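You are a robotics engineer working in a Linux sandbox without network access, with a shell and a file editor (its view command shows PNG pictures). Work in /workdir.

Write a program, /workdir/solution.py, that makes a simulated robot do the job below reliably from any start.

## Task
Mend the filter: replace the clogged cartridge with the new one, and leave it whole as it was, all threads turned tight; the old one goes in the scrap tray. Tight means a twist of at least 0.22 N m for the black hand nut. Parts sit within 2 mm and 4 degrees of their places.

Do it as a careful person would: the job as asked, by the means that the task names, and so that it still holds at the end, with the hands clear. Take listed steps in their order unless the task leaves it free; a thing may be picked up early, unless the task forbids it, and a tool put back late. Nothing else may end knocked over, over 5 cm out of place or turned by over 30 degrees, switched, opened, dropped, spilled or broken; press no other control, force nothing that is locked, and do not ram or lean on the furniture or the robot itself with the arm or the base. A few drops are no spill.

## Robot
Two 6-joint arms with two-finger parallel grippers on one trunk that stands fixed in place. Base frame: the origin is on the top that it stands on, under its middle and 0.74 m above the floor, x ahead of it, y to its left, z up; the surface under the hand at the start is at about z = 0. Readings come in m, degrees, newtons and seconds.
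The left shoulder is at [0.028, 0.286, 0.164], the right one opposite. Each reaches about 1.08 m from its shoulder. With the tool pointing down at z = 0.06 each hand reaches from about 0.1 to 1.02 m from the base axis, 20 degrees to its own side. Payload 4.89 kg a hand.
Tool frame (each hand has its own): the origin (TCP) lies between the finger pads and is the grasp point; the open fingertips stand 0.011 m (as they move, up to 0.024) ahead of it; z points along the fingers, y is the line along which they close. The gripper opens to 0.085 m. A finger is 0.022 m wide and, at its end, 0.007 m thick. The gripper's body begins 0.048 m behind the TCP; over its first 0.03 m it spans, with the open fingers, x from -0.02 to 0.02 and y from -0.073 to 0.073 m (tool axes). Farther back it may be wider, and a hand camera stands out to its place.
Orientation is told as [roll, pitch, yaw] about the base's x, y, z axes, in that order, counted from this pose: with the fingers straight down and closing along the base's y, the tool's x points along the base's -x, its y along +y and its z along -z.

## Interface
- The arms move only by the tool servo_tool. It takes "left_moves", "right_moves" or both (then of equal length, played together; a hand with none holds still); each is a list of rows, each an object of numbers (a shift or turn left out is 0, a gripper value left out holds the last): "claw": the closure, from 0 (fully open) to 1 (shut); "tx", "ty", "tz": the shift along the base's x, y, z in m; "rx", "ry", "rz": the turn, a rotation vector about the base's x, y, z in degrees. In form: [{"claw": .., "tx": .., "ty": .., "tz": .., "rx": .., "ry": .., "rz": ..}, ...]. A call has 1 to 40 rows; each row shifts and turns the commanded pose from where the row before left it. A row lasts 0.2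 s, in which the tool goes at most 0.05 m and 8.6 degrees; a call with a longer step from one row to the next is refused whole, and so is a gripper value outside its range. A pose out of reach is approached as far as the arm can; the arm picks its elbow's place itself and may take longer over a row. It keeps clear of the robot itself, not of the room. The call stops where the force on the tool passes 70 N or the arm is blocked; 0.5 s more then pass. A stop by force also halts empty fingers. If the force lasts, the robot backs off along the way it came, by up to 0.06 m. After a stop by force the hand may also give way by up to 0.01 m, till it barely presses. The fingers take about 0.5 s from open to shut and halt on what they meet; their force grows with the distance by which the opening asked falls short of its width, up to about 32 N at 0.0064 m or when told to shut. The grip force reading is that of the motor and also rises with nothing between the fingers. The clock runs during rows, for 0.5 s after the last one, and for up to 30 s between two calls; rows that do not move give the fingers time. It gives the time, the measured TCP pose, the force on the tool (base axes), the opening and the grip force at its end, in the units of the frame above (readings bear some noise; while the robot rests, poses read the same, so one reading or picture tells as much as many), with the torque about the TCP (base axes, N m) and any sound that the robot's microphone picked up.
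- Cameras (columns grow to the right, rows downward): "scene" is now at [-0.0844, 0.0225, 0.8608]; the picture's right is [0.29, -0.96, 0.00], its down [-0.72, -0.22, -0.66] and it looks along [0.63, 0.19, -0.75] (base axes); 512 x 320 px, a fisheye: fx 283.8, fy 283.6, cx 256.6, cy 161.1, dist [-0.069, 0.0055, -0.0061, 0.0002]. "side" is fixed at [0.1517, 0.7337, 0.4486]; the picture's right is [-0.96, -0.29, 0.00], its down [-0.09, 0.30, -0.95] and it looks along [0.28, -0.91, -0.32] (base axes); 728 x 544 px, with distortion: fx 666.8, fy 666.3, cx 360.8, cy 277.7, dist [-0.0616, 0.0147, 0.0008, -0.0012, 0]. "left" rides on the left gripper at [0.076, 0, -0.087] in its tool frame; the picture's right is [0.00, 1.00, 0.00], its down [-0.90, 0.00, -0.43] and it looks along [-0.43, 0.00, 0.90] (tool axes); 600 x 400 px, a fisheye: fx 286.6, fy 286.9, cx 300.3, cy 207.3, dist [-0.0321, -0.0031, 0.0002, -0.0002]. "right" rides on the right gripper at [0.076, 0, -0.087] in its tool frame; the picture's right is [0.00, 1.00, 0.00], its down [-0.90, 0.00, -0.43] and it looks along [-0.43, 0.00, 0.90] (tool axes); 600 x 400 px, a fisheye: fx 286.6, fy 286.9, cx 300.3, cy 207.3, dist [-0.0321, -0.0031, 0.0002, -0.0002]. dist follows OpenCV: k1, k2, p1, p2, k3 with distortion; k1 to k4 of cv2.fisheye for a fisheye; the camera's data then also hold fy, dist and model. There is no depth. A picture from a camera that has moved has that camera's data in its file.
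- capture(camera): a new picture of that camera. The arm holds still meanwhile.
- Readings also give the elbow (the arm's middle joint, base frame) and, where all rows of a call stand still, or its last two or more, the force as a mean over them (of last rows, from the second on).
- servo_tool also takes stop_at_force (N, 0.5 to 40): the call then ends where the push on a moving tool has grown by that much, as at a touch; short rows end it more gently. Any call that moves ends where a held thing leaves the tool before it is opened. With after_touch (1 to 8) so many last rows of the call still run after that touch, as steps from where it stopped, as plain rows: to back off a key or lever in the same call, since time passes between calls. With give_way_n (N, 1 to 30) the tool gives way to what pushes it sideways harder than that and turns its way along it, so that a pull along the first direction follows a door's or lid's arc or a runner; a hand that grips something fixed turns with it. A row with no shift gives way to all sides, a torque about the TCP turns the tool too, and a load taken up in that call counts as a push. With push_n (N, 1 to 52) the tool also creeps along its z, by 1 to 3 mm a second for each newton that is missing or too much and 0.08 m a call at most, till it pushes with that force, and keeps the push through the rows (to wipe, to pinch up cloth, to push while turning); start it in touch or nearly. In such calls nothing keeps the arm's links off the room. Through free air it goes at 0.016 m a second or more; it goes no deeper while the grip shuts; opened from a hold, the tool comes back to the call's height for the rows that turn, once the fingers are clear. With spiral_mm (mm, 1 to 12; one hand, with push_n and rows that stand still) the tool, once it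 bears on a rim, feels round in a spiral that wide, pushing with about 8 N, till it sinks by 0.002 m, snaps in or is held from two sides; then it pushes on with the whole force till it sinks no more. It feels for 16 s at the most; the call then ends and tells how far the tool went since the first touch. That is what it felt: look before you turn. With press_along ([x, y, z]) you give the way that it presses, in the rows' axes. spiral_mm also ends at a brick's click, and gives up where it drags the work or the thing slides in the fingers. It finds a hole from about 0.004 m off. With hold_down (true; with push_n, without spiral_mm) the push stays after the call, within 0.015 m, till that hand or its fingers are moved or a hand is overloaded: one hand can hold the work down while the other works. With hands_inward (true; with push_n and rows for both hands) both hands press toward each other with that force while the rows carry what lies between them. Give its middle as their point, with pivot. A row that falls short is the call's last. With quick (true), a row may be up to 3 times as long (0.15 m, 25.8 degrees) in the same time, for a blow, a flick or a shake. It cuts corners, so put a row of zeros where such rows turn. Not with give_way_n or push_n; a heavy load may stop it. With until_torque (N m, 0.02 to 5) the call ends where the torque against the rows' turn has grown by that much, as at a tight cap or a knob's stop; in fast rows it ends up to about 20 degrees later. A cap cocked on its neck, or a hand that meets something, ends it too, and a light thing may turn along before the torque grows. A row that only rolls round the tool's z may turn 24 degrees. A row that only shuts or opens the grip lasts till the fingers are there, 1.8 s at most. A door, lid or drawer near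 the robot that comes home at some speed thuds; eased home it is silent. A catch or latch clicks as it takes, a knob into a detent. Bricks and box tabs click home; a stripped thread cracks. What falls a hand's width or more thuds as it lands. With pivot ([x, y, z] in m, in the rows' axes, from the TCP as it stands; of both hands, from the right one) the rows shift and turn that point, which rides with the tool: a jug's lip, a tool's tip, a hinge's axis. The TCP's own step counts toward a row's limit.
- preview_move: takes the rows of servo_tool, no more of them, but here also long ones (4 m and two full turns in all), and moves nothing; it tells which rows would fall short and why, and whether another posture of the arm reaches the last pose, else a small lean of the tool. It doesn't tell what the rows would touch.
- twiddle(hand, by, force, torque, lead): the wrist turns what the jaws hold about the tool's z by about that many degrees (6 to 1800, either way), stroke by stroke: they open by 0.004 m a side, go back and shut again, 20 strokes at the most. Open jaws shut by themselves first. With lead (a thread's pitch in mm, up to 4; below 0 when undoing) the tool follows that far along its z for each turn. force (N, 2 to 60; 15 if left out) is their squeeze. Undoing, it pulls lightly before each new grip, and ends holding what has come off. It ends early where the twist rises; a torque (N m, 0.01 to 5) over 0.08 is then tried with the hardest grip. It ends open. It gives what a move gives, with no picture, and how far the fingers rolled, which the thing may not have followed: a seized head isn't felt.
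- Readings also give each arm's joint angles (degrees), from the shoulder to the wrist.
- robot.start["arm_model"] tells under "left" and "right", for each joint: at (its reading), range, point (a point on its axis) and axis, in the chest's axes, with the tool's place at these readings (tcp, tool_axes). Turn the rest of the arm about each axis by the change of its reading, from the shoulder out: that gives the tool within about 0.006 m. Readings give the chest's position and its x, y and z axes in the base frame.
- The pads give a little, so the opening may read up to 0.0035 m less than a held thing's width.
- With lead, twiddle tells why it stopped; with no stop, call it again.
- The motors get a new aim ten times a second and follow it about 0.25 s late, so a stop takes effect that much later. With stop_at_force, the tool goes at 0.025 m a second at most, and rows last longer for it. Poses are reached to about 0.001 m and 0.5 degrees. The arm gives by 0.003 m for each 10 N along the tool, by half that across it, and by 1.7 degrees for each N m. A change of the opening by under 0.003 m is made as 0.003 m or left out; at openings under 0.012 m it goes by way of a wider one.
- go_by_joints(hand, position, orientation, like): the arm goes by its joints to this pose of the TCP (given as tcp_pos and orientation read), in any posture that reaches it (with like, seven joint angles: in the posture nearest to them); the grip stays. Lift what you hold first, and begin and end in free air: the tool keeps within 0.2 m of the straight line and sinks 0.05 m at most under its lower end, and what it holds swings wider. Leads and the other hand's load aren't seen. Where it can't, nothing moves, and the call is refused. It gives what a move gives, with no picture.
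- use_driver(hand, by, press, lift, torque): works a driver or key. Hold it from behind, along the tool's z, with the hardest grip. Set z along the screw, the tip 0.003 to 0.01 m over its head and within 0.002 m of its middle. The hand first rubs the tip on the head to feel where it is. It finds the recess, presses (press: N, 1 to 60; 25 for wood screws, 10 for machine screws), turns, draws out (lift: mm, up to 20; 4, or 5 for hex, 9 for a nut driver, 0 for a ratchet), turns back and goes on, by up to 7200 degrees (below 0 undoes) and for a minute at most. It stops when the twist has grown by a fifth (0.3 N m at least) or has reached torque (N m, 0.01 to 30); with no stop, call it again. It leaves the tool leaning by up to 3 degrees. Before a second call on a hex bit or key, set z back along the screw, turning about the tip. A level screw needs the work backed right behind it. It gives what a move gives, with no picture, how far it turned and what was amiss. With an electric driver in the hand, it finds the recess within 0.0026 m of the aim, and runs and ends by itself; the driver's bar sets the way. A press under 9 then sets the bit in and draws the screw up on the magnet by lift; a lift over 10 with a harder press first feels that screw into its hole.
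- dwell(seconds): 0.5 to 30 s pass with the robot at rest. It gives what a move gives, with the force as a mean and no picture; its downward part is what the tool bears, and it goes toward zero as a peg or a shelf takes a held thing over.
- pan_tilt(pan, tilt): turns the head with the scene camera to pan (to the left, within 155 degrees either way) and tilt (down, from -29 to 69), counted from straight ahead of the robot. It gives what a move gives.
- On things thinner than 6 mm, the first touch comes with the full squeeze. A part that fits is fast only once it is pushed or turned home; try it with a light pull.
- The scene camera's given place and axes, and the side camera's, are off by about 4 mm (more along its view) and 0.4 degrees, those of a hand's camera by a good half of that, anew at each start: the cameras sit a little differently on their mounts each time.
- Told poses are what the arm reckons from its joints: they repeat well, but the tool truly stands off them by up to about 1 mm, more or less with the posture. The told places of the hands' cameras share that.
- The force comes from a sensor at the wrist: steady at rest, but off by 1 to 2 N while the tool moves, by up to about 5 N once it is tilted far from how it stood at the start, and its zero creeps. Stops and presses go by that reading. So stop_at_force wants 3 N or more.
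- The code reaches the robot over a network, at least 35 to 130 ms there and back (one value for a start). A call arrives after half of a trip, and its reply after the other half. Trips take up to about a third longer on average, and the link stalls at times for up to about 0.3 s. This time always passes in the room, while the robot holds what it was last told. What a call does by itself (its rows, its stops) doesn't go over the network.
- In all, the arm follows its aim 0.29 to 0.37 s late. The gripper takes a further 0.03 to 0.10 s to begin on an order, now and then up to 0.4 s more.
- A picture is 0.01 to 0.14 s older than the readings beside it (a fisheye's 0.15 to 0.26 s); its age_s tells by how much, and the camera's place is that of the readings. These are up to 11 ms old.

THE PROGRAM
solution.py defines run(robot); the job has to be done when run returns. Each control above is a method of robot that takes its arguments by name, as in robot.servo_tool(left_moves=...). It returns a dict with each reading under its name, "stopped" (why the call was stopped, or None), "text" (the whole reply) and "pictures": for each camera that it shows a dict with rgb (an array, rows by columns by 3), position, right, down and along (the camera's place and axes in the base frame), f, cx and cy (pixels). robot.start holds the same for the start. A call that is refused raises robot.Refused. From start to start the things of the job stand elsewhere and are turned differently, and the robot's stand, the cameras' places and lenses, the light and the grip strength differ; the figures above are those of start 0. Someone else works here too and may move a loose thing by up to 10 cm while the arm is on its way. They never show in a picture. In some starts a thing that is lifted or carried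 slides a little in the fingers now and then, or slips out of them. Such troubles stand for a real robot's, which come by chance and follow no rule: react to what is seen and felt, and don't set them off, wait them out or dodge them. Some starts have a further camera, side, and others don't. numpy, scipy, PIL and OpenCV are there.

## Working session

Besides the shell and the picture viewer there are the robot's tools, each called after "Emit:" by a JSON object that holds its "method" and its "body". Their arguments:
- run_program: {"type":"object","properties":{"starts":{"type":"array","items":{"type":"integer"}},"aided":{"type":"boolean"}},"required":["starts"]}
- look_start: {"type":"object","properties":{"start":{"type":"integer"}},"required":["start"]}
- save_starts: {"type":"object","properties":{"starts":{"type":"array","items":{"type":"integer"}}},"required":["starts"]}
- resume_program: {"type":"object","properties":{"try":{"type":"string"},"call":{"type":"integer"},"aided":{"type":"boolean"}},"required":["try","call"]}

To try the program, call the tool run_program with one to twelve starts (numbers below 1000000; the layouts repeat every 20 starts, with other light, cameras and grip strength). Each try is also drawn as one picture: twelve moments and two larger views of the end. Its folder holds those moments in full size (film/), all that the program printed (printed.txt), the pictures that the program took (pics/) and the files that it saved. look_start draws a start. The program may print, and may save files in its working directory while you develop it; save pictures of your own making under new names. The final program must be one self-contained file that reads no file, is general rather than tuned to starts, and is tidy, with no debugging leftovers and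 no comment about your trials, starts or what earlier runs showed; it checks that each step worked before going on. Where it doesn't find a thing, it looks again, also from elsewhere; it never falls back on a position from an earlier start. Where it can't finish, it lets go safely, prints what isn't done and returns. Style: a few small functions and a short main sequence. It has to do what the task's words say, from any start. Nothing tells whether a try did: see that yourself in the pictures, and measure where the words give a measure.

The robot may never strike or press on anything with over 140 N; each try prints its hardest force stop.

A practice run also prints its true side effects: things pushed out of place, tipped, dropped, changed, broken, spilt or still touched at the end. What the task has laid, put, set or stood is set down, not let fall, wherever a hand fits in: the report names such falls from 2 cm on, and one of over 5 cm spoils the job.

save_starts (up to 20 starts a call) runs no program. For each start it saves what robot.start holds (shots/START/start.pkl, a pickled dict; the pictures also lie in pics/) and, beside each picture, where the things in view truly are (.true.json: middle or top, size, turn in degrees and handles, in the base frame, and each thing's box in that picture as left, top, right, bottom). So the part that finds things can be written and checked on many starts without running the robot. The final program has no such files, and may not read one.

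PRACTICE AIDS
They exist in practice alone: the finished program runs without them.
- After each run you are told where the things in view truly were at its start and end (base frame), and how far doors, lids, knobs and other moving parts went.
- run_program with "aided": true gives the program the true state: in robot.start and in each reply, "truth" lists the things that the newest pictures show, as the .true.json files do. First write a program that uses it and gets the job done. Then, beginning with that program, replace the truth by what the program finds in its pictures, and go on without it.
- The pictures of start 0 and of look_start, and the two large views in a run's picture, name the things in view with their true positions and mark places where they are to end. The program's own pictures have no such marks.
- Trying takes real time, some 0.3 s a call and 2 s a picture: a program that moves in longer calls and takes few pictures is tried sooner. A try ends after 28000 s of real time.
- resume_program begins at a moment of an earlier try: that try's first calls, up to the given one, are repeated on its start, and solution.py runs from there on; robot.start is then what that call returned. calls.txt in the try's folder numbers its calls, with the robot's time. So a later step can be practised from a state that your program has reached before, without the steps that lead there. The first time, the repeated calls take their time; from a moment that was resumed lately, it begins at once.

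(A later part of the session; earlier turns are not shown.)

```bash
cd /workdir && ls dev runs && cat dev/vis.py
```

```text
dev:
base.py
e1.py
e2.py
e3.py
e4.py
e5.py
m1.py
m2.py
m3.py
m4.py
m5.py
m6.py
mont.py
vis.py

runs:
002_start0
003_start0
004_start18
005_start1
005_start2
005_start7
006_start25
006_start28
006_start30
006_start33
006_start36
006_start44
006_start58
006_start70
"""Mend the water filter: nut and bell off, clogged cartridge to the scrap tray, new one in, bell on, nut tight."""
from dataclasses import dataclass
from functools import cache

import cv2
import numpy as np
from scipy.ndimage import map_coordinates
from scipy.optimize import least_squares
from scipy.spatial import cKDTree
from scipy.spatial.transform import Rotation

UP = np.array([0.0, 0.0, 1.0])
TABLE = ((-0.05, -0.62), (0.62, 0.58))


@dataclass(frozen=True)
class Part:
    """A round part. Its pose is a pair: its middle, and its axis (up when it is fitted)."""
    name: str
    height: float
    radius: float
    grip: float   # the TCP's place above the middle when the part is held from the top
    seat: float   # the middle's height on the filter
    edges: tuple  # (colour, shape, place along the axis, radius, end), see outline()


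CAPS = tuple(("blue", shape, end * z, r, end) for end in (1, -1)
             for shape, z, r in (("rim", 0.0468, 0.0208), ("seam", 0.042, 0.0206), ("bore", 0.047, 0.0075)))
NEW = Part("new cartridge", 0.094, 0.021, 0.043, 0.079, CAPS)
OLD = Part("clogged cartridge", 0.094, 0.021, 0.043, 0.079, CAPS)
BELL = Part("bell", 0.102, 0.029, 0.043, 0.083,
            (("blue", "band", -0.040, 0.029, 1), ("faint", "rim", 0.046, 0.029, 1), ("faint", "side", -0.035, 0.029, 0.045)))
NUT = Part("nut", 0.021, 0.019, 0.0155, 0.1445, (("dark", "rim", 0.010, 0.0188, 1), ("dark", "rim", -0.0025, 0.0188, -1)))
# The head is told by its foot plate and label; its axis lies in the plate and points to the label.
LABEL = Part("label", 0.110, 0.060, 0.0, 0.010, (("blue", "oblong", 0.0484, 0.035, 0.0047),))
HEAD = Part("filter head", 0.110, 0.060, 0.0, 0.010, LABEL.edges + (("faint", "oblong", 0, 0.060, 0.055),))
CLEAR_EDGE = {"blue": 0.12, "dark": 0.12, "faint": 0.06}


def unit(v):
    return v / (np.linalg.norm(v, axis=-1, keepdims=True) + 1e-12)


def grid(low, high, step):
    return np.mgrid[low[0]:high[0]:step, low[1]:high[1]:step].reshape(2, -1).T


class View:
    """A fisheye picture with its camera; mount corrects the camera's told place (m) and turn (rad)."""

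    def __init__(self, picture, mount=np.zeros(6), rows=None):
        self.picture = picture
        self.remount(mount)
        rgb = cv2.GaussianBlur(picture["rgb"].astype(np.float32), (0, 0), 0.7) + 10
        grey = rgb[(rgb.max(axis=2) < 1.3 * rgb.min(axis=2)) & (rgb.min(axis=2) > 50)]
        rgb /= np.median(grey / grey.mean(axis=1, keepdims=True), axis=0) * np.percentile(rgb, 70)
        r, g, b = np.moveaxis(rgb[:rows], 2, 0)
        self.tint = {"red": r / g, "green": g / np.maximum(r, b), "blue": b / np.maximum(r, g), "white": rgb.min(axis=2)}
        self.blue, self.dark = b - (r + g) / 2, -(r + g + b) / 3
        self.edge_map = cache(self.edge_map)

    def remount(self, mount):
        axes = np.array([self.picture[k] for k in ("right", "down", "along")])
        self.eye = self.picture["position"] + mount[:3] @ axes
        self.axes = Rotation.from_rotvec(mount[3:]).as_matrix() @ axes

    def project(self, points):
        """The rows and columns at which the points show."""
        x, y, z = np.moveaxis((points - self.eye) @ self.axes.T, -1, 0)
        off = np.hypot(x, y) + 1e-9
        angle = np.arctan2(off, z)
        lens = self.picture
        scale = np.where(angle < 1.05, angle * np.polyval([*lens["dist"][::-1], 1], angle ** 2), 100) / off
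        return np.array([lens["fy"] * scale * y + lens["cy"], lens["f"] * scale * x + lens["cx"]])

    def sample(self, image, points):
        return map_coordinates(image, self.project(points), order=1, cval=np.nan)

    def contrast(self, colour, shape, points, step):
        """How clearly an edge runs through the points, with its colour on the side of the step; 1 is clear."""
        image = self.blue if colour == "blue" else self.dark
        if shape == "band":
            beside = np.maximum(self.sample(image, points + 3 * step), self.sample(image, points - 3 * step))
            change = self.sample(image, points) - beside
        else:
            change = self.sample(image, points + step) - self.sample(image, points - step)
        return np.nan_to_num(change if colour in ("blue", "dark") else np.abs(change)) / CLEAR_EDGE[colour]

    def edge_map(self, colour, slack):
        """For each of 16 directions, how clear an edge facing that way lies within slack pixels."""
        image = self.blue if colour == "blue" else self.dark
        down, right = (cv2.Sobel(image, cv2.CV_32F, *order, scale=0.25) for order in ((0, 1), (1, 0)))
        clear = np.minimum(np.hypot(down, right) / CLEAR_EDGE[colour], 1)
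        if colour == "blue":
            clear *= cv2.dilate(self.tint["blue"], np.ones((5, 5))) > 1.08
        disc = cv2.getStructuringElement(cv2.MORPH_ELLIPSE, (2 * slack + 1,) * 2)
        facing = np.cos(np.arctan2(down, right) - np.arange(16)[:, None, None] * np.pi / 8)
        facing = facing if colour in ("blue", "dark") else np.abs(facing)
        return np.array([cv2.blur(cv2.dilate(clear * (f > 0.93), disc), (3, 3)) for f in facing])


def outline(part, centre, axis, view, count):
    """Points on a part's edges, for one pose or many. Yields for each edge: its colour and shape, the points,
    a step of one pixel across the edge into the colour, and which points are in sight.
    A rim bounds an end face, a bore pierces it, a seam is a cap's inner edge, a band is a stripe on clear plastic,
    a ring shows all round, and a side is the wall's silhouette from z to end."""
    centre, axis = centre[..., None, :], axis[..., None, :]
    height = np.sum((view.eye - centre) * axis, -1, keepdims=True)
    out = view.eye - centre - height * axis
    front, flank = unit(out), np.cross(axis, unit(out))
    turn = (np.arange(count)[:, None] + 0.5) * 2 * np.pi / count
    for colour, shape, z, r, end in part.edges:
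        graze = np.minimum(r / np.linalg.norm(out, axis=-1, keepdims=True), 1)
        if shape == "side":
            radial = graze * front + np.sign(np.sin(turn)) * np.sqrt(1 - graze ** 2) * flank
            z, along, inward, seen = z + (end - z) * np.abs(turn / np.pi - 1), axis, -radial, graze < 0.8
        elif shape == "oblong":
            cos, sin, beside = np.cos(turn), np.sin(turn), np.cross(UP, axis)
            size, long = np.maximum(np.abs(cos), np.abs(sin)), np.abs(cos) > np.abs(sin)
            z, radial = z + end * cos / size, beside * sin / size
            along, inward, seen = np.where(long, beside, axis), np.where(long, -cos * axis, -radial), True
        else:
            radial = np.cos(turn) * front + np.sin(turn) * flank
            along, wall, face = np.cross(axis, radial), np.cos(turn) > graze, end * (height - z) > 0
            inward, seen = {"rim": (-radial - end * axis, wall ^ face), "seam": (end * axis, wall),
                            "bore": (radial, face)}.get(shape, (radial, True))
        points = centre + z * axis + r * radial
        ray = points - view.eye
        step = unit(np.cross(ray, along)) * np.linalg.norm(ray, axis=-1, keepdims=True) / view.picture["f"]
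        step *= np.sign(np.sum(step * inward, -1, keepdims=True))
        yield colour, shape, points, step, np.broadcast_to(seen, points.shape)[..., 0]


def trace(view, part, centre, axis, span):
    """Find a part's edges up to span pixels from where its pose puts them. Gives a row for each point:
    its place along the axis, its offset from it, the plane through the eye that holds the edge, and its weight."""
    rows = []
    shifts = np.arange(-span, span + 0.01, 0.25)
    for colour, shape, points, step, seen in outline(part, centre, axis, view, 48):
        points, step = points[seen], step[seen]
        clear = view.contrast(colour, shape, points[:, None] + shifts[:, None] * step[:, None], step[:, None])
        best = np.argmax(clear * np.exp(-0.5 * (shifts / span) ** 2), axis=1)
        weight = np.clip(clear[np.arange(len(best)), best], 0, 1) * (np.abs(shifts[best]) < span)
        ray = points - view.eye
        plane = unit(np.cross(np.cross(step, ray), ray + shifts[best, None] * step))
        z = (points - centre) @ axis
        inside = np.isfinite(view.sample(view.dark, points))
        rows.append(np.c_[z, points - centre - np.outer(z, axis), plane @ view.axes.T, weight][inside])
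    return np.vstack(rows)


def misfit(view, traced, centre, axis):
    """By how many pixels a part in this pose misses the traced edges."""
    radial = traced[:, 1:4] - np.outer(traced[:, 1:4] @ axis, axis)
    rays = unit((centre + np.outer(traced[:, 0], axis) + radial - view.eye) @ view.axes.T)
    return np.sum(rays * traced[:, 4:7], axis=1) * view.picture["f"]


def fit(views, part, pose_of, spread, spans):
    """Adjust the numbers that pose_of() turns into a pose, each within about its spread, till the part's
    edges match the views. Gives these numbers and the share of the outline that was found."""
    x = np.zeros(len(spread))
    for span in spans:
        pose = pose_of(x * spread)
        traces = [trace(view, part, *pose, span) for view in views]
        weights = np.vstack(traces)[:, 7]

        def misses(x):
            pose = pose_of(x * spread)
            return np.concatenate([misfit(view, traced, *pose) for view, traced in zip(views, traces)])

        def cost(x):
            miss = misses(x) * 4 / span
            return np.r_[weights * np.sign(miss) * np.sqrt(np.log1p(miss ** 2)), x]
        x = least_squares(cost, x, method="lm", ftol=1e-4).x
    return x * spread, np.sum(weights * (np.abs(misses(x)) < 1)) / max(len(weights), 40)


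def refine(views, part, pose, shift=0.01, lean=0.05, frame=np.eye(3)):
    """The part's pose near the given one, and the share of its outline that was found."""
    def pose_of(x):
        return pose[0] + frame @ x[:3], unit(pose[1] + frame @ x[3:])
    x, share = fit(views, part, pose_of, np.r_[np.ones(3) * shift, np.ones(3) * lean], (6, 3, 2))
    return pose_of(x), share


def likeness(views, part, centres, axes, step):
    """For many poses about step apart, how much of the part's outline the views show."""
    score, total = 0, 0
    for view in views:
        slack = int(0.7 * step * view.picture["f"] / np.linalg.norm(centres - view.eye, axis=1).min() + 1)
        for colour, _, points, across, seen in outline(part, centres, axes, view, 16):
            at = view.project(points)
            way = np.round(np.arctan2(*(view.project(points + across) - at)) * 8 / np.pi) % 16
            clear = map_coordinates(view.edge_map(colour, slack), [way, *at], order=0, cval=0.4)
            weight = seen * (0.3 if colour == "faint" else 1)
            score, total = score + np.sum(clear * weight, axis=1), total + np.sum(weight, axis=1)
    return score / total


def candidates(views, part, centres, axes, step, count=4):
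    """The likeliest few of all pairs of these middles and axes."""
    if part.edges[0][0] == "blue":
        for view in views:
            gap = cv2.distanceTransform(np.uint8(view.tint["blue"] < 1.12), cv2.DIST_L2, 3)
            reach = (0.6 * part.height) * view.picture["f"] / np.linalg.norm(centres - view.eye, axis=1)
            centres = centres[~(view.sample(gap, centres) > reach)]
    if not len(centres):
        return
    scores = np.array([likeness(views, part, centres, axis, step) for axis in axes])
    for _ in range(count):
        a, c = np.unravel_index(np.argmax(scores), scores.shape)
        yield centres[c], axes[a]
        scores[np.ix_(axes @ axes[a] > 0.8, np.linalg.norm(centres - centres[c], axis=1) < 0.02)] = 0


def best_match(views, part, poses, **freedom):
    """Of these poses, refined, the one whose outline shows best, and that share."""
    return max((refine(views, part, pose, **freedom) for pose in poses), key=lambda match: match[1], default=(None, 0))


def level_axes(span, step=10):
    angles = np.radians(np.arange(0, span, step))
    return np.c_[np.cos(angles), np.sin(angles), 0 * angles]


def is_brown(views, pose):
    """Whether the pleats of the cartridge in this pose are soiled."""
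    centre, axis = pose
    tints = []
    for view in views:
        front = unit(np.cross(axis, np.cross(view.eye - centre, axis)))
        tints.append(view.sample(view.tint["red"], centre + 0.02 * front + np.outer(np.linspace(-0.03, 0.03, 20), axis)))
    return np.mean(np.array(tints) > 1.2) > np.mean(np.array(tints) <= 1.2)


def patch(views, colour, least, z, area):
    """The points, at height z, of the coloured patch that all views agree on and that is nearest to this area."""
    points = grid(*TABLE, 0.004)
    points = np.c_[points, np.full(len(points), z)]
    tints = np.array([view.sample(view.tint[colour], points) for view in views])
    mask = np.any(tints > least, axis=0) & ~np.any(tints <= least, axis=0)
    mask = cv2.morphologyEx(np.uint8(mask).reshape(len(set(points[:, 0])), -1), cv2.MORPH_CLOSE, np.ones((3, 3)))
    hulls = [cv2.convexHull(c) for c in cv2.findContours(mask, cv2.RETR_EXTERNAL, cv2.CHAIN_APPROX_SIMPLE)[0]]
    errors = [abs(cv2.contourArea(hull) * 0.004 ** 2 / area - 1) for hull in hulls]
    if min(errors, default=1) > 0.9:
        return points[:0]
    return points[cv2.fillConvexPoly(0 * mask, hulls[np.argmin(errors)], 1).ravel() > 0]
```

```bash
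cd /workdir && cat dev/base.py && cat dev/e4.py && cat dev/e5.py && cat tr.py dev/mont.py
```

```text
import numpy as np, cv2, pickle
from scipy.spatial.transform import Rotation as Rot
DOWN = np.diag([-1.0, 1.0, -1.0])
def wrap(a): return (a + 180) % 360 - 180
def attitude(yaw, pitch=0, roll=0):
    return Rot.from_euler('xyz', [roll, pitch, yaw], degrees=True).as_matrix() @ DOWN
class Lost(Exception): pass
class Arm:
    count = 0
    def __init__(s, robot, name, st):
        s.robot, s.name, s.st = robot, name, st
        s.side = 1 if name == 'left' else -1
        s.foot = np.array([0.06, 0.42 * s.side])
    def note(s, r):
        s.st.update(r); return r
    def __getitem__(s, k): return np.array(s.st[f'{s.name}_{k}'])
    @property
    def pos(s): return s['tcp_pos']
    @property
    def rot(s): return Rot.from_euler('xyz', s['orientation'], degrees=True).as_matrix() @ DOWN
    def heading(s, p):
        d = np.array(p[:2]) - s.foot
        return np.degrees(np.arctan2(d[1], d[0]) + s.side * np.arcsin(min(1, 0.134 / np.linalg.norm(d))))
    def rows(s, rows, **kw):
        r = s.note(s.robot.servo_tool(**{s.name + '_moves': rows}, **kw))
        ex = [l for l in r['text'].split('\n') if not l.startswith(('left', 'right', 'chest', 'head pan', 'clock'))]
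        if ex: print('   TEXT', r['clock'], s.pos, ' | '.join(ex).replace('; the commanded pose now lies on the row\'s line, as far along as the tool got', ''))
        return r
    def path(s, pos, yaw=None, pitch=0, step=0.04):
        p0, (r0, t0, y0) = s.pos, s['orientation']
        j = s['joint angles']
        now = s.side * (j[6] - j[0]); y0 = now + wrap(y0 - now)
        h = s.heading(pos)
        y1 = y0 if yaw is None else h + wrap(yaw - h)
        a, b = np.r_[p0, y0, t0, r0], np.r_[pos, y1, pitch, 0]
        n = int(max(1, np.ceil(np.linalg.norm((b - a)[:3]) / step), np.ceil(np.linalg.norm((b - a)[3:]) / 8)))
        P = np.linspace(a, b, n + 1)
        return [dict(zip(('tx', 'ty', 'tz', 'rx', 'ry', 'rz'), map(float, np.r_[q[:3] - p[:3], Rot.from_matrix(attitude(*q[3:]) @ attitude(*p[3:]).T).as_rotvec(degrees=True)]))) for p, q in zip(P, P[1:])]
    def move(s, pos, yaw=None, pitch=0, step=0.04, **kw):
        rows = s.path(pos, yaw, pitch, step)
        for i in range(0, len(rows), 40):
            r = s.rows(rows[i:i + 40], **kw)
            if r['stopped']: break
        if not r['stopped'] and np.linalg.norm(s.pos - pos) > 0.003: s.show('SHORT %s' % (pos,))
        return r
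    def show(s, tag):
        print(tag, 't', s.st['clock'], 'pos', s.pos, 'ori', s['orientation'], 'F', s['contact_force'], 'T', s['ft_torque'], 'w', s['width'], 'g', s['grasp_force'])
    def extra(s):
        print('   TEXT:', ' | '.join(l for l in s.st['text'].split('\n') if not l.startswith(('left_', 'right_', 'chest', 'head pan', 'clock'))))
    def pic(s, tag, cam=None):
        cam = cam or s.name
        r = s.note(s.robot.capture(camera=cam))
        p = r['pictures'][cam]
        Arm.count += 1
        pickle.dump(dict(pic=p, pos=s.pos, rot=s.rot, truth=r.get('truth'), width=s['width'], cam=cam), open(f'{Arm.count:02d}_{tag}.pkl', 'wb'))
        return r
KEYS = ['stopped', 'text', 'clock', 'left_tcp_pos', 'left_orientation', 'left_contact_force', 'left_ft_torque', 'left_width', 'left_grasp_force', 'left_joint angles', 'left_elbow', 'right_tcp_pos', 'right_orientation', 'right_contact_force', 'right_ft_torque', 'right_width', 'right_grasp_force', 'right_joint angles', 'right_elbow', 'chest position', 'chest axes', 'head pan, tilt', 'truth', 'pictures']
def true(r, name):
    for t in r['truth']:
        if t['name'] == name and 'centre' in t: return t
np.set_printoptions(suppress=True, precision=4, linewidth=200)
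NUT, BELL, OLD, NEW = 'black hand nut', 'clear filter bell', 'clogged cartridge', 'new cartridge'
H = {NUT: 0.021, BELL: 0.102, OLD: 0.094, NEW: 0.094}
W = {NUT: 0.038, BELL: 0.058, OLD: 0.042, NEW: 0.042}
G = {NUT: 0.026, BELL: 0.094, OLD: 0.090, NEW: 0.090}
S = {NUT: 'nut', BELL: 'bell', OLD: 'old', NEW: 'new'}
def run(robot):
    st = dict(robot.start)
    R, L = Arm(robot, 'right', st), Arm(robot, 'left', st)
    def survey(tag):
        robot.pan_tilt(pan=0, tilt=66)
        for A in (L, R): A.move([*A.pos[:2], 0.38])
        for A in sorted((L, R), key=lambda A: A.pos[1] * A.side): A.move([0.28, 0.17 * A.side, 0.38], 0)
        T = {}
        for r in (L.pic(tag + 'L'), R.pic(tag + 'R'), L.pic(tag + 'S', 'scene')):
            for t in r['truth']:
                T[t['name']] = np.array(t.get('centre', t.get('top')))
        return T
    def park(A):
        A.move([*A.pos[:2], 0.33]); A.move([0.36, 0.45 * A.side, 0.35], 0)
    def look(A, name, tag):
        t = true(A.pic(S[name] + '_' + tag), name)
        c = np.array(t['centre'])
        print('  ', S[name], tag, 't', st['clock'], 'at', c, 'tilt', t['tilt'], 'yaw', t['yaw'], 'in tool', (A.rot.T @ (c - A.pos)) * 1000 // 0.1 / 10, 'w', A['width'], 'g', A['grasp_force'])
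        return c, t
    def held(A, name):
        if abs(A['width'] - W[name]) > 0.004 or 'lea' in str(st['stopped']) or 'left the' in str(st['stopped']): A.show('LOST'); raise Lost
    def pick(A, name, c):
        for i in range(3):
            yaw = A.heading(c)
            A.move([*A.pos[:2], 0.22]); A.move([*c[:2], 0.22], yaw)
            A.move([*c[:2], max(c[2] + H[name] / 2 + 0.05, 0.12)], yaw)
            c2, t = look(A, name, 'hover')
            moved = np.linalg.norm(c2 - c) > 0.01; c = c2
            if not moved: break
            print('MOVED')
        if t['tilt'] > 20: raise Lost
        A.move([*c[:2], c[2] - H[name] / 2 + G[name]], yaw); look(A, name, 'at')
        A.rows([{'claw': 1}]); look(A, name, 'grip')
    def carry(A, name, xy, z):
        A.move([*A.pos[:2], z + G[name]], step=0.025); held(A, name)
        A.move([*xy, z + G[name]], A.heading(xy), step=0.025); held(A, name)
    def put(A, name, xy, z):
        carry(A, name, xy, 0.168)
        look(A, name, 'held')
        A.move([*xy, z + G[name] + 0.025], step=0.025); held(A, name)
        A.move([*xy, z + G[name] - 0.01], step=0.002, stop_at_force=4); held(A, name); A.show('down')
        A.rows([{'claw': 0}]); A.move([*xy, 0.22])
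    def insert(A, name, ax, z0, z1):
        carry(A, name, ax, 0.168)
        c, t = look(A, name, 'held')
        xy = A.pos[:2] + ax - c[:2]
        A.move([*xy, A.pos[2]])
        r = A.move([*xy, z1 + G[name] - 0.006], step=0.003, stop_at_force=5); held(A, name); A.show('in')
        c, t = look(A, name, 'in')
        if c[2] - H[name] / 2 > z1 + 0.002:
            A.rows([{}] * 3, push_n=10, spiral_mm=4); A.show('spiral'); look(A, name, 'in2')
    try:
        T = survey('sv')
        ax = T[NUT][:2]
        park(R)
        h = L.heading(ax)
        L.move([*ax, 0.28], h); L.pic('cal')
        for dy, z in ((90, 0.28), (90, 0.18), (-90, 0.18), (-90, 0.28), (0, 0.18)):
            L.move([*ax, z], h + dy); L.pic('cal')
        obst = [(ax, 0.085), (T['scrap tray'][:2], 0.11), (T[NEW][:2], 0.06), (T['small green board'][:2], 0.12), (np.zeros(2), 0.12), (L.foot, 0.24), (R.foot, 0.24)]
        def spot():
            g = np.mgrid[0.12:0.40:0.01, -0.25:0.3:0.01].reshape(2, -1).T
            cl = np.min([np.linalg.norm(g - o, axis=1) - r for o, r in obst], axis=0)
            p = g[np.argmax(np.minimum(cl, 0.06) - 0.05 * np.linalg.norm(g - ax, axis=1))]
            obst.append((p, 0.06)); return p
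        pn, pb = spot(), spot(); print('spots', pn, pb)
        L.move([*ax, 0.18], h - 156); L.move([*ax, 0.160]); look(L, NUT, 'at')
        z = 0.160
        for i in range(10):
            L.rows([{'claw': 1}] + [{'rz': 24, 'tz': 0.00125 / 15}] * 13 + [{}] * 2); L.show('turned')
            z += 0.00125 * 13 / 15
            if i >= 5:
                L.rows([{'tz': 0.0015}] + [{}] * 3); L.show('pull'); look(L, NUT, 'pull')
                if L['contact_force'][2] > -2.2: break
                L.rows([{'tz': -0.0015}])
            d = np.r_[ax, z] - L.pos
            L.rows([{'claw': 0.4}] + [{'rz': -24, 'tx': d[0] / 13, 'ty': d[1] / 13, 'tz': d[2] / 13}] * 13)
        look(L, NUT, 'off')
        put(L, NUT, pn, 0)
        pick(L, BELL, T[BELL]); put(L, BELL, pb, 0)
        park(L)
        pick(R, OLD, T[OLD])
        tray = [t for t in L.pic('tray', 'scene')['truth'] if t['name'] == 'scrap tray'][0]; tray = np.array(tray.get('centre', tray.get('top')))
        put(R, OLD, tray[:2], 0.003)
        park(R)
        pick(L, NEW, T[NEW]); insert(L, NEW, ax, 0.151, 0.032); L.rows([{'claw': 0}]); L.move([*ax, 0.2]); look(L, NEW, 'done')
        pick(L, BELL, np.r_[pb, 0.051]); insert(L, BELL, ax, 0.151, 0.032); L.rows([{'claw': 0}]); L.move([*ax, 0.2]); look(L, BELL, 'done')
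        pick(L, NUT, np.r_[pn, 0.0105]); insert(L, NUT, ax, 0.151, 0.142)
        n = 6; total = 0; ax = L.pos[:2]; z = L.pos[2] - 0.0005
        L.rows([{'tz': -0.0005}])
        for i in range(10):
            k = 1 if total + n * 24 < 1900 else 3
            r = L.rows([{'claw': 1}] + [{'rz': -24 / k, 'tz': -0.00125 / 15 / k}] * n * k, until_torque=0.12); L.show('on')
            if r['stopped']: break
            total += n * 24; z -= 0.00125 * n / 15; n = 13
            d = np.r_[ax, z] - L.pos
            L.rows([{'claw': 0.4}] + [{'rz': 24, 'tx': d[0] / 13, 'ty': d[1] / 13, 'tz': d[2] / 13}] * 13)
        print('total', total); look(L, NUT, 'snug')
        for i in range(25):
            L.rows([{'rz': -2}, {}, {}]); print('   ', L['orientation'], L['ft_torque'], L['contact_force'])
            if L['ft_torque'][2] > 0.36: break
        r = L.pic('x'); print([(t['name'], t['yaw'], t['centre']) for t in r['truth'] if 'head' in t['name'] or 'nut' in t['name']])
        L.rows([{'claw': 0}]); L.move([*ax, 0.2]); look(L, NUT, 'done')
    except Lost:
        robot.dwell(seconds=2)
        for A in (L, R): A.rows([{'claw': 0}])
        T = survey('lost')
        print({k: v for k, v in T.items() if k in S})
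def run(robot):
    st = dict(robot.start)
    R, L = Arm(robot, 'right', st), Arm(robot, 'left', st)
    def pic(A, tag):
        A.note(robot.dwell(seconds=0.6)); return A.pic(tag)
    robot.pan_tilt(pan=0, tilt=66)
    for A in (L, R): A.move([*A.pos[:2], 0.38])
    for A in sorted((L, R), key=lambda A: A.pos[1] * A.side): A.move([0.28, 0.17 * A.side, 0.38], 0)
    T = {}
    for r in (pic(L, 'svL'), R.pic('svR'), L.pic('svS', 'scene')):
        for t in r['truth']: T[t['name']] = np.array(t.get('centre', t.get('top')))
    R.move([0.36, -0.45, 0.35], 0)
    ax = T['black hand nut'][:2]; h = L.heading(ax)
    for dy, z in ((0, 0.28), (110, 0.28), (110, 0.18), (0, 0.18), (-110, 0.18), (-110, 0.28)):
        L.move([*ax, z], h + dy); pic(L, 'cal')
    c = T['new cartridge']
    L.move([*c[:2], 0.22], L.heading(c)); L.move([*c[:2], 0.15]); pic(L, 'new_hover')
import json,glob,pickle,sys
def truth(n):
    T={}
    for f in glob.glob(f'shots/{n}/pics/*.true.json'):
        for t in json.load(open(f))['things']:
            k=t['name']+('' if 'centre' in t else '_top')
            T[k]=t
    return T
if __name__=='__main__':
  for n in map(int,sys.argv[1:]):
    s=pickle.load(open(f'shots/{n}/start.pkl','rb'))
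    print('==',n,s['left_tcp_pos'],s['left_orientation'],s['right_tcp_pos'],s['right_orientation'],s['chest position'],s['head pan, tilt'],list(s['pictures']), s['pictures']['scene']['position'])
    for k,t in sorted(truth(n).items()):
        print('   ',k,t.get('centre',t.get('top')),t['size'],t['yaw'],t.get('foot_top_z'))
import sys, pickle, numpy as np, cv2
from PIL import Image
# usage: mont.py out cols scale file[:x0,y0,x1,y1] ...
out, cols, sc = sys.argv[1], int(sys.argv[2]), float(sys.argv[3])
ims=[]
for a in sys.argv[4:]:
    f,_,b=a.partition(':')
    im = pickle.load(open(f,'rb'))['pic']['rgb'] if f.endswith('pkl') else np.array(Image.open(f).convert('RGB'))
    if b:
        x0,y0,x1,y1=map(int,b.split(',')); im=im[y0:y1,x0:x1]
    ims.append(cv2.resize(im,None,fx=sc,fy=sc,interpolation=cv2.INTER_CUBIC if sc>=1 else cv2.INTER_AREA))
h=max(i.shape[0] for i in ims); w=max(i.shape[1] for i in ims)
M=np.zeros((h*((len(ims)+cols-1)//cols),w*cols,3),np.uint8)
for k,i in enumerate(ims): M[(k//cols)*h:(k//cols)*h+i.shape[0],(k%cols)*w:(k%cols)*w+i.shape[1]]=i
Image.fromarray(M).save(out)
```

```bash
cd /workdir && cat dev/m3.py dev/m4.py dev/m5.py dev/m6.py; ls runs/005_start2 runs/006_start25 runs/003_start0; nproc
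```

```text
import sys,time; sys.path.insert(0,'dev')
from vis import *
import pickle,glob
np.set_printoptions(suppress=True,precision=1,linewidth=200)
def load(f): return pickle.load(open(f,'rb'))
def true(D,name): return [t for d in D for t in d['truth'] if t['name']==name][0]
def flat(n,full): 
    a=np.arange(n)*np.pi*full/n; return np.c_[np.cos(a),np.sin(a),0*a]
def rep(tag,V,part,z,axes,t,lean):
    t0=time.time(); g=grid((0.05,-0.45),(0.56,0.5),0.006)
    out=[]
    for p in candidates(V,part,np.c_[g,np.full(len(g),z)],axes,0.006):
        (c,a),q=refine(V,part,p,lean=lean); e=(c-t['centre'])*1000
        out.append(f"{q:.2f}"+(f"*{e}" if np.linalg.norm(e)<12 else f"({c[0]:.2f},{c[1]:.2f})"))
    print('  ',tag,' '.join(out),f'{time.time()-t0:.1f}s')
if __name__=='__main__':
  for run in sorted(glob.glob('runs/006*')):
    D=[load(f) for f in sorted(glob.glob(run+'/0[123]_sv*.pkl'))]; V=[View(d['pic']) for d in D[:2]]
    print(run, true(D,'new cartridge')['tilt'])
    rep('nut',V,NUT,NUT.seat,UP[None],true(D,'black hand nut'),.01)
    rep('head',V,HEAD,HEAD.seat,UP[None],dict(centre=[*true(D,'black hand nut')['centre'][:2],0.02]),.01)
    rep('stand',V,NEW,0.054,UP[None],true(D,'new cartridge'),.02)
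    rep('lie',V,NEW,0.023,flat(18,1),true(D,'new cartridge'),.1)
from m3 import *
from PIL import Image
def cal(run):
    D=[load(f) for f in sorted(glob.glob(f'{run}/*_cal.pkl'))]
    V=[View(d['pic']) for d in D]
    t=true(D,'water filter head'); c=np.array([*t['centre'][:2],NUT.seat])
    def place(x):
        for v in V: v.remount(x[2:])
        return c+[*x[:2],0], UP
    x,q=fit(V,NUT,place,np.array([.01,.01]+[.002]*3+[.004]*3),(12,6,3,2,2))
    return V,place(x)[0],np.radians(t['yaw']),x[2:]
if __name__=='__main__':
    C=[cal(r) for r in sorted(glob.glob('runs/006*'))]
    s=np.arange(-80,80,0.4)/1000; X,Y=np.meshgrid(s,s); ims=[]
    def grad(v): return np.minimum(np.hypot(cv2.Sobel(v.dark,cv2.CV_32F,0,1),cv2.Sobel(v.dark,cv2.CV_32F,1,0))/4,0.15)
    def avg(z,f):
        return np.nanmean([v.sample(f(v),np.dstack([c[0]+X*np.cos(a)-Y*np.sin(a),c[1]+X*np.sin(a)+Y*np.cos(a),z+0*X])) for V,c,a,_ in C for v in V],axis=0)
    for z in (0.002,0.004,0.005,0.006,0.008):
        B=avg(z,lambda v:v.blue); print(z,(np.gradient(B)[0]**2)[60:110].sum())
    B=avg(0.005,lambda v:v.blue); ims.append((B+.2)*500)
    p=B[:,150:250].mean(1); i=np.argmax(p); m=s[p>(p[i]+np.median(p[i-30:i-20]))/2]; print('label y',m[np.abs(m-s[i])<.008][[0,-1]]*1000)
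    p=B[i-8:i+8].mean(0); print('label x',s[np.argmax(np.gradient(p))]*1000,s[np.argmin(np.gradient(p))]*1000)
    ims.append(avg(0.005,grad)*2000)
    # r-z map of ring evidence
    rs=np.arange(24,50,0.25)/1000; zs=np.arange(0,50,0.5)/1000; ph=np.radians(np.arange(-100,101,5)); M=[]
    for V,c,a,_ in C:
        for v in V:
            h=np.arctan2(*(v.eye-c)[1::-1]); Z,R,P=np.meshgrid(zs,rs,ph+h,indexing='ij')
            M.append(np.nanmean(v.sample(grad(v),np.stack([c[0]+R*np.cos(P),c[1]+R*np.sin(P),Z],-1)),axis=2))
    M=np.mean(M,0)
    from scipy.ndimage import maximum_filter
    for i,j in zip(*np.where(M==maximum_filter(M,9))): print('ring z,r',zs[i],rs[j],round(M[i,j],3))
    ims.append(cv2.resize((M-M.min())/np.ptp(M)*255,(400,400)))
    Image.fromarray(np.clip(np.hstack(ims),0,255).astype(np.uint8)).save('pics/m.png')
from m4 import *
import dataclasses
C=[cal(r) for r in sorted(glob.glob('runs/006*'))]
for name,edges in (('label',HEAD.edges[:1]),('plate',HEAD.edges[1:]),('both',HEAD.edges)):
  for z in (0.009,0.010,0.011,0.012):
    P=dataclasses.replace(HEAD,edges=edges); E=[]
    for V,c,a,_ in C:
        for i,v in enumerate(V):
            def po(x): return np.array([c[0]+x[0],c[1]+x[1],z]), np.array([np.sin(a+x[2]),-np.cos(a+x[2]),0])
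            x,q=fit([v],P,po,np.array([.005,.005,.05]),(6,3,2))
            f=unit((v.eye-c)[:2]); ax=po(x)[1][:2]
            if f@ax>-0.1: E.append([x[:2]@f*1000,(x[0]*f[1]-x[1]*f[0])*1000,x[:2]@ax*1000,q*10])
    E=np.array(E); print(name,z,len(E),'med',np.median(E,0).round(2).tolist(),'sd',E.std(0).round(2).tolist(),'max',np.abs(E).max(0), E[:,3].min())
from m3 import *
from PIL import Image
ims=[]
for run in sorted(glob.glob('runs/00[456]*')):
    D=[load(f) for f in sorted(glob.glob(run+'/0[123]_sv*.pkl'))]; V=[View(d['pic'],rows=245) for d in D[:2]]; S=View(D[2]['pic'])
    out=[]
    for nm,vs,col,th,z,ar in (('scrap tray',V,'red',1.6,0.02,0.0215),('small green board',V,'green',1.12,0.01,0.029),('water filter leaflet',V,'white',1.12,0,0.05)):
        P=patch(vs,col,th,z,ar); t=true(D,nm); c=np.array(t.get('centre',t.get('top')))
        if len(P)==0: out.append('none'); continue
        r=cv2.minAreaRect(np.float32(P[:,:2]*1000))
        out.append(f"{np.array(r[0])-c[:2]*1000} {np.array(r[1]).round()} {np.nanpercentile(np.array([v.sample(v.tint[col],P) for v in vs]),(25,50),axis=1).min(1)}"+(f" front {P[:,0].min()-c[0]+.0965:.3f}" if col=='white' else ''))
    print(run[5:],' | '.join(out), 'wood %.2f'%np.median(V[0].tint['red'][190:210,440:500]), 'mat %.2f'%np.percentile(V[0].tint['white'][10:100,140:380],95))
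runs/003_start0:
bell0.pkl
bell1.pkl
bell2.pkl
bell3.pkl
bell3s.pkl
bell4.pkl
bell5.pkl
calls.txt
film
film.png
head0.pkl
head1.pkl
leaf.pkl
n0.pkl
n0s.pkl
n1.pkl
n2.pkl
n2s.pkl
new0.pkl
new1.pkl
new2.pkl
new3.pkl
old0.pkl
old1.pkl
old2.pkl
old3.pkl
old3s.pkl
pics
printed.txt
sc.pkl
solution.py

runs/005_start2:
01_svL.pkl
02_svR.pkl
03_svS.pkl
04_cal.pkl
05_cal.pkl
06_cal.pkl
07_cal.pkl
08_cal.pkl
09_cal.pkl
10_nut_at.pkl
11_nut_pull.pkl
12_nut_pull.pkl
13_nut_off.pkl
14_nut_held.pkl
15_bell_hover.pkl
16_bell_at.pkl
17_bell_grip.pkl
18_bell_held.pkl
19_old_hover.pkl
20_old_at.pkl
21_old_grip.pkl
22_tray.pkl
23_lostL.pkl
24_lostR.pkl
25_lostS.pkl
calls.txt
film
film.png
pics
printed.txt
solution.py

runs/006_start25:
01_svL.pkl
02_svR.pkl
03_svS.pkl
04_cal.pkl
05_cal.pkl
06_cal.pkl
07_cal.pkl
08_cal.pkl
09_cal.pkl
10_new_hover.pkl
calls.txt
film
film.png
pics
printed.txt
solution.py
2
```

```bash
cd /workdir && ls runs/005_start1 && python3 dev/mont.py pics/m.png 4 0.75 runs/005_start1/{01,02,09,10,14,15,16,17,18,19,20,21}_*.pkl && python3 dev/mont.py pics/m2.png 4 0.75 $(ls runs/005_start1/*.pkl | tail -n +23 | head -20)
```

```text
01_svL.pkl
02_svR.pkl
03_svS.pkl
04_cal.pkl
05_cal.pkl
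06_cal.pkl
07_cal.pkl
08_cal.pkl
09_cal.pkl
10_nut_at.pkl
11_nut_pull.pkl
12_nut_pull.pkl
13_nut_off.pkl
14_nut_held.pkl
15_bell_hover.pkl
16_bell_at.pkl
17_bell_grip.pkl
18_bell_held.pkl
19_old_hover.pkl
20_old_at.pkl
21_old_grip.pkl
22_tray.pkl
23_old_held.pkl
24_new_hover.pkl
25_new_at.pkl
26_new_grip.pkl
27_new_held.pkl
28_new_in.pkl
29_new_done.pkl
30_bell_hover.pkl
31_bell_at.pkl
32_bell_grip.pkl
33_bell_held.pkl
34_bell_in.pkl
35_bell_in2.pkl
36_bell_done.pkl
37_nut_hover.pkl
38_nut_at.pkl
39_nut_grip.pkl
40_nut_held.pkl
41_nut_in.pkl
42_nut_snug.pkl
43_x.pkl
44_nut_done.pkl
calls.txt
film
film.png
pics
printed.txt
solution.py
```

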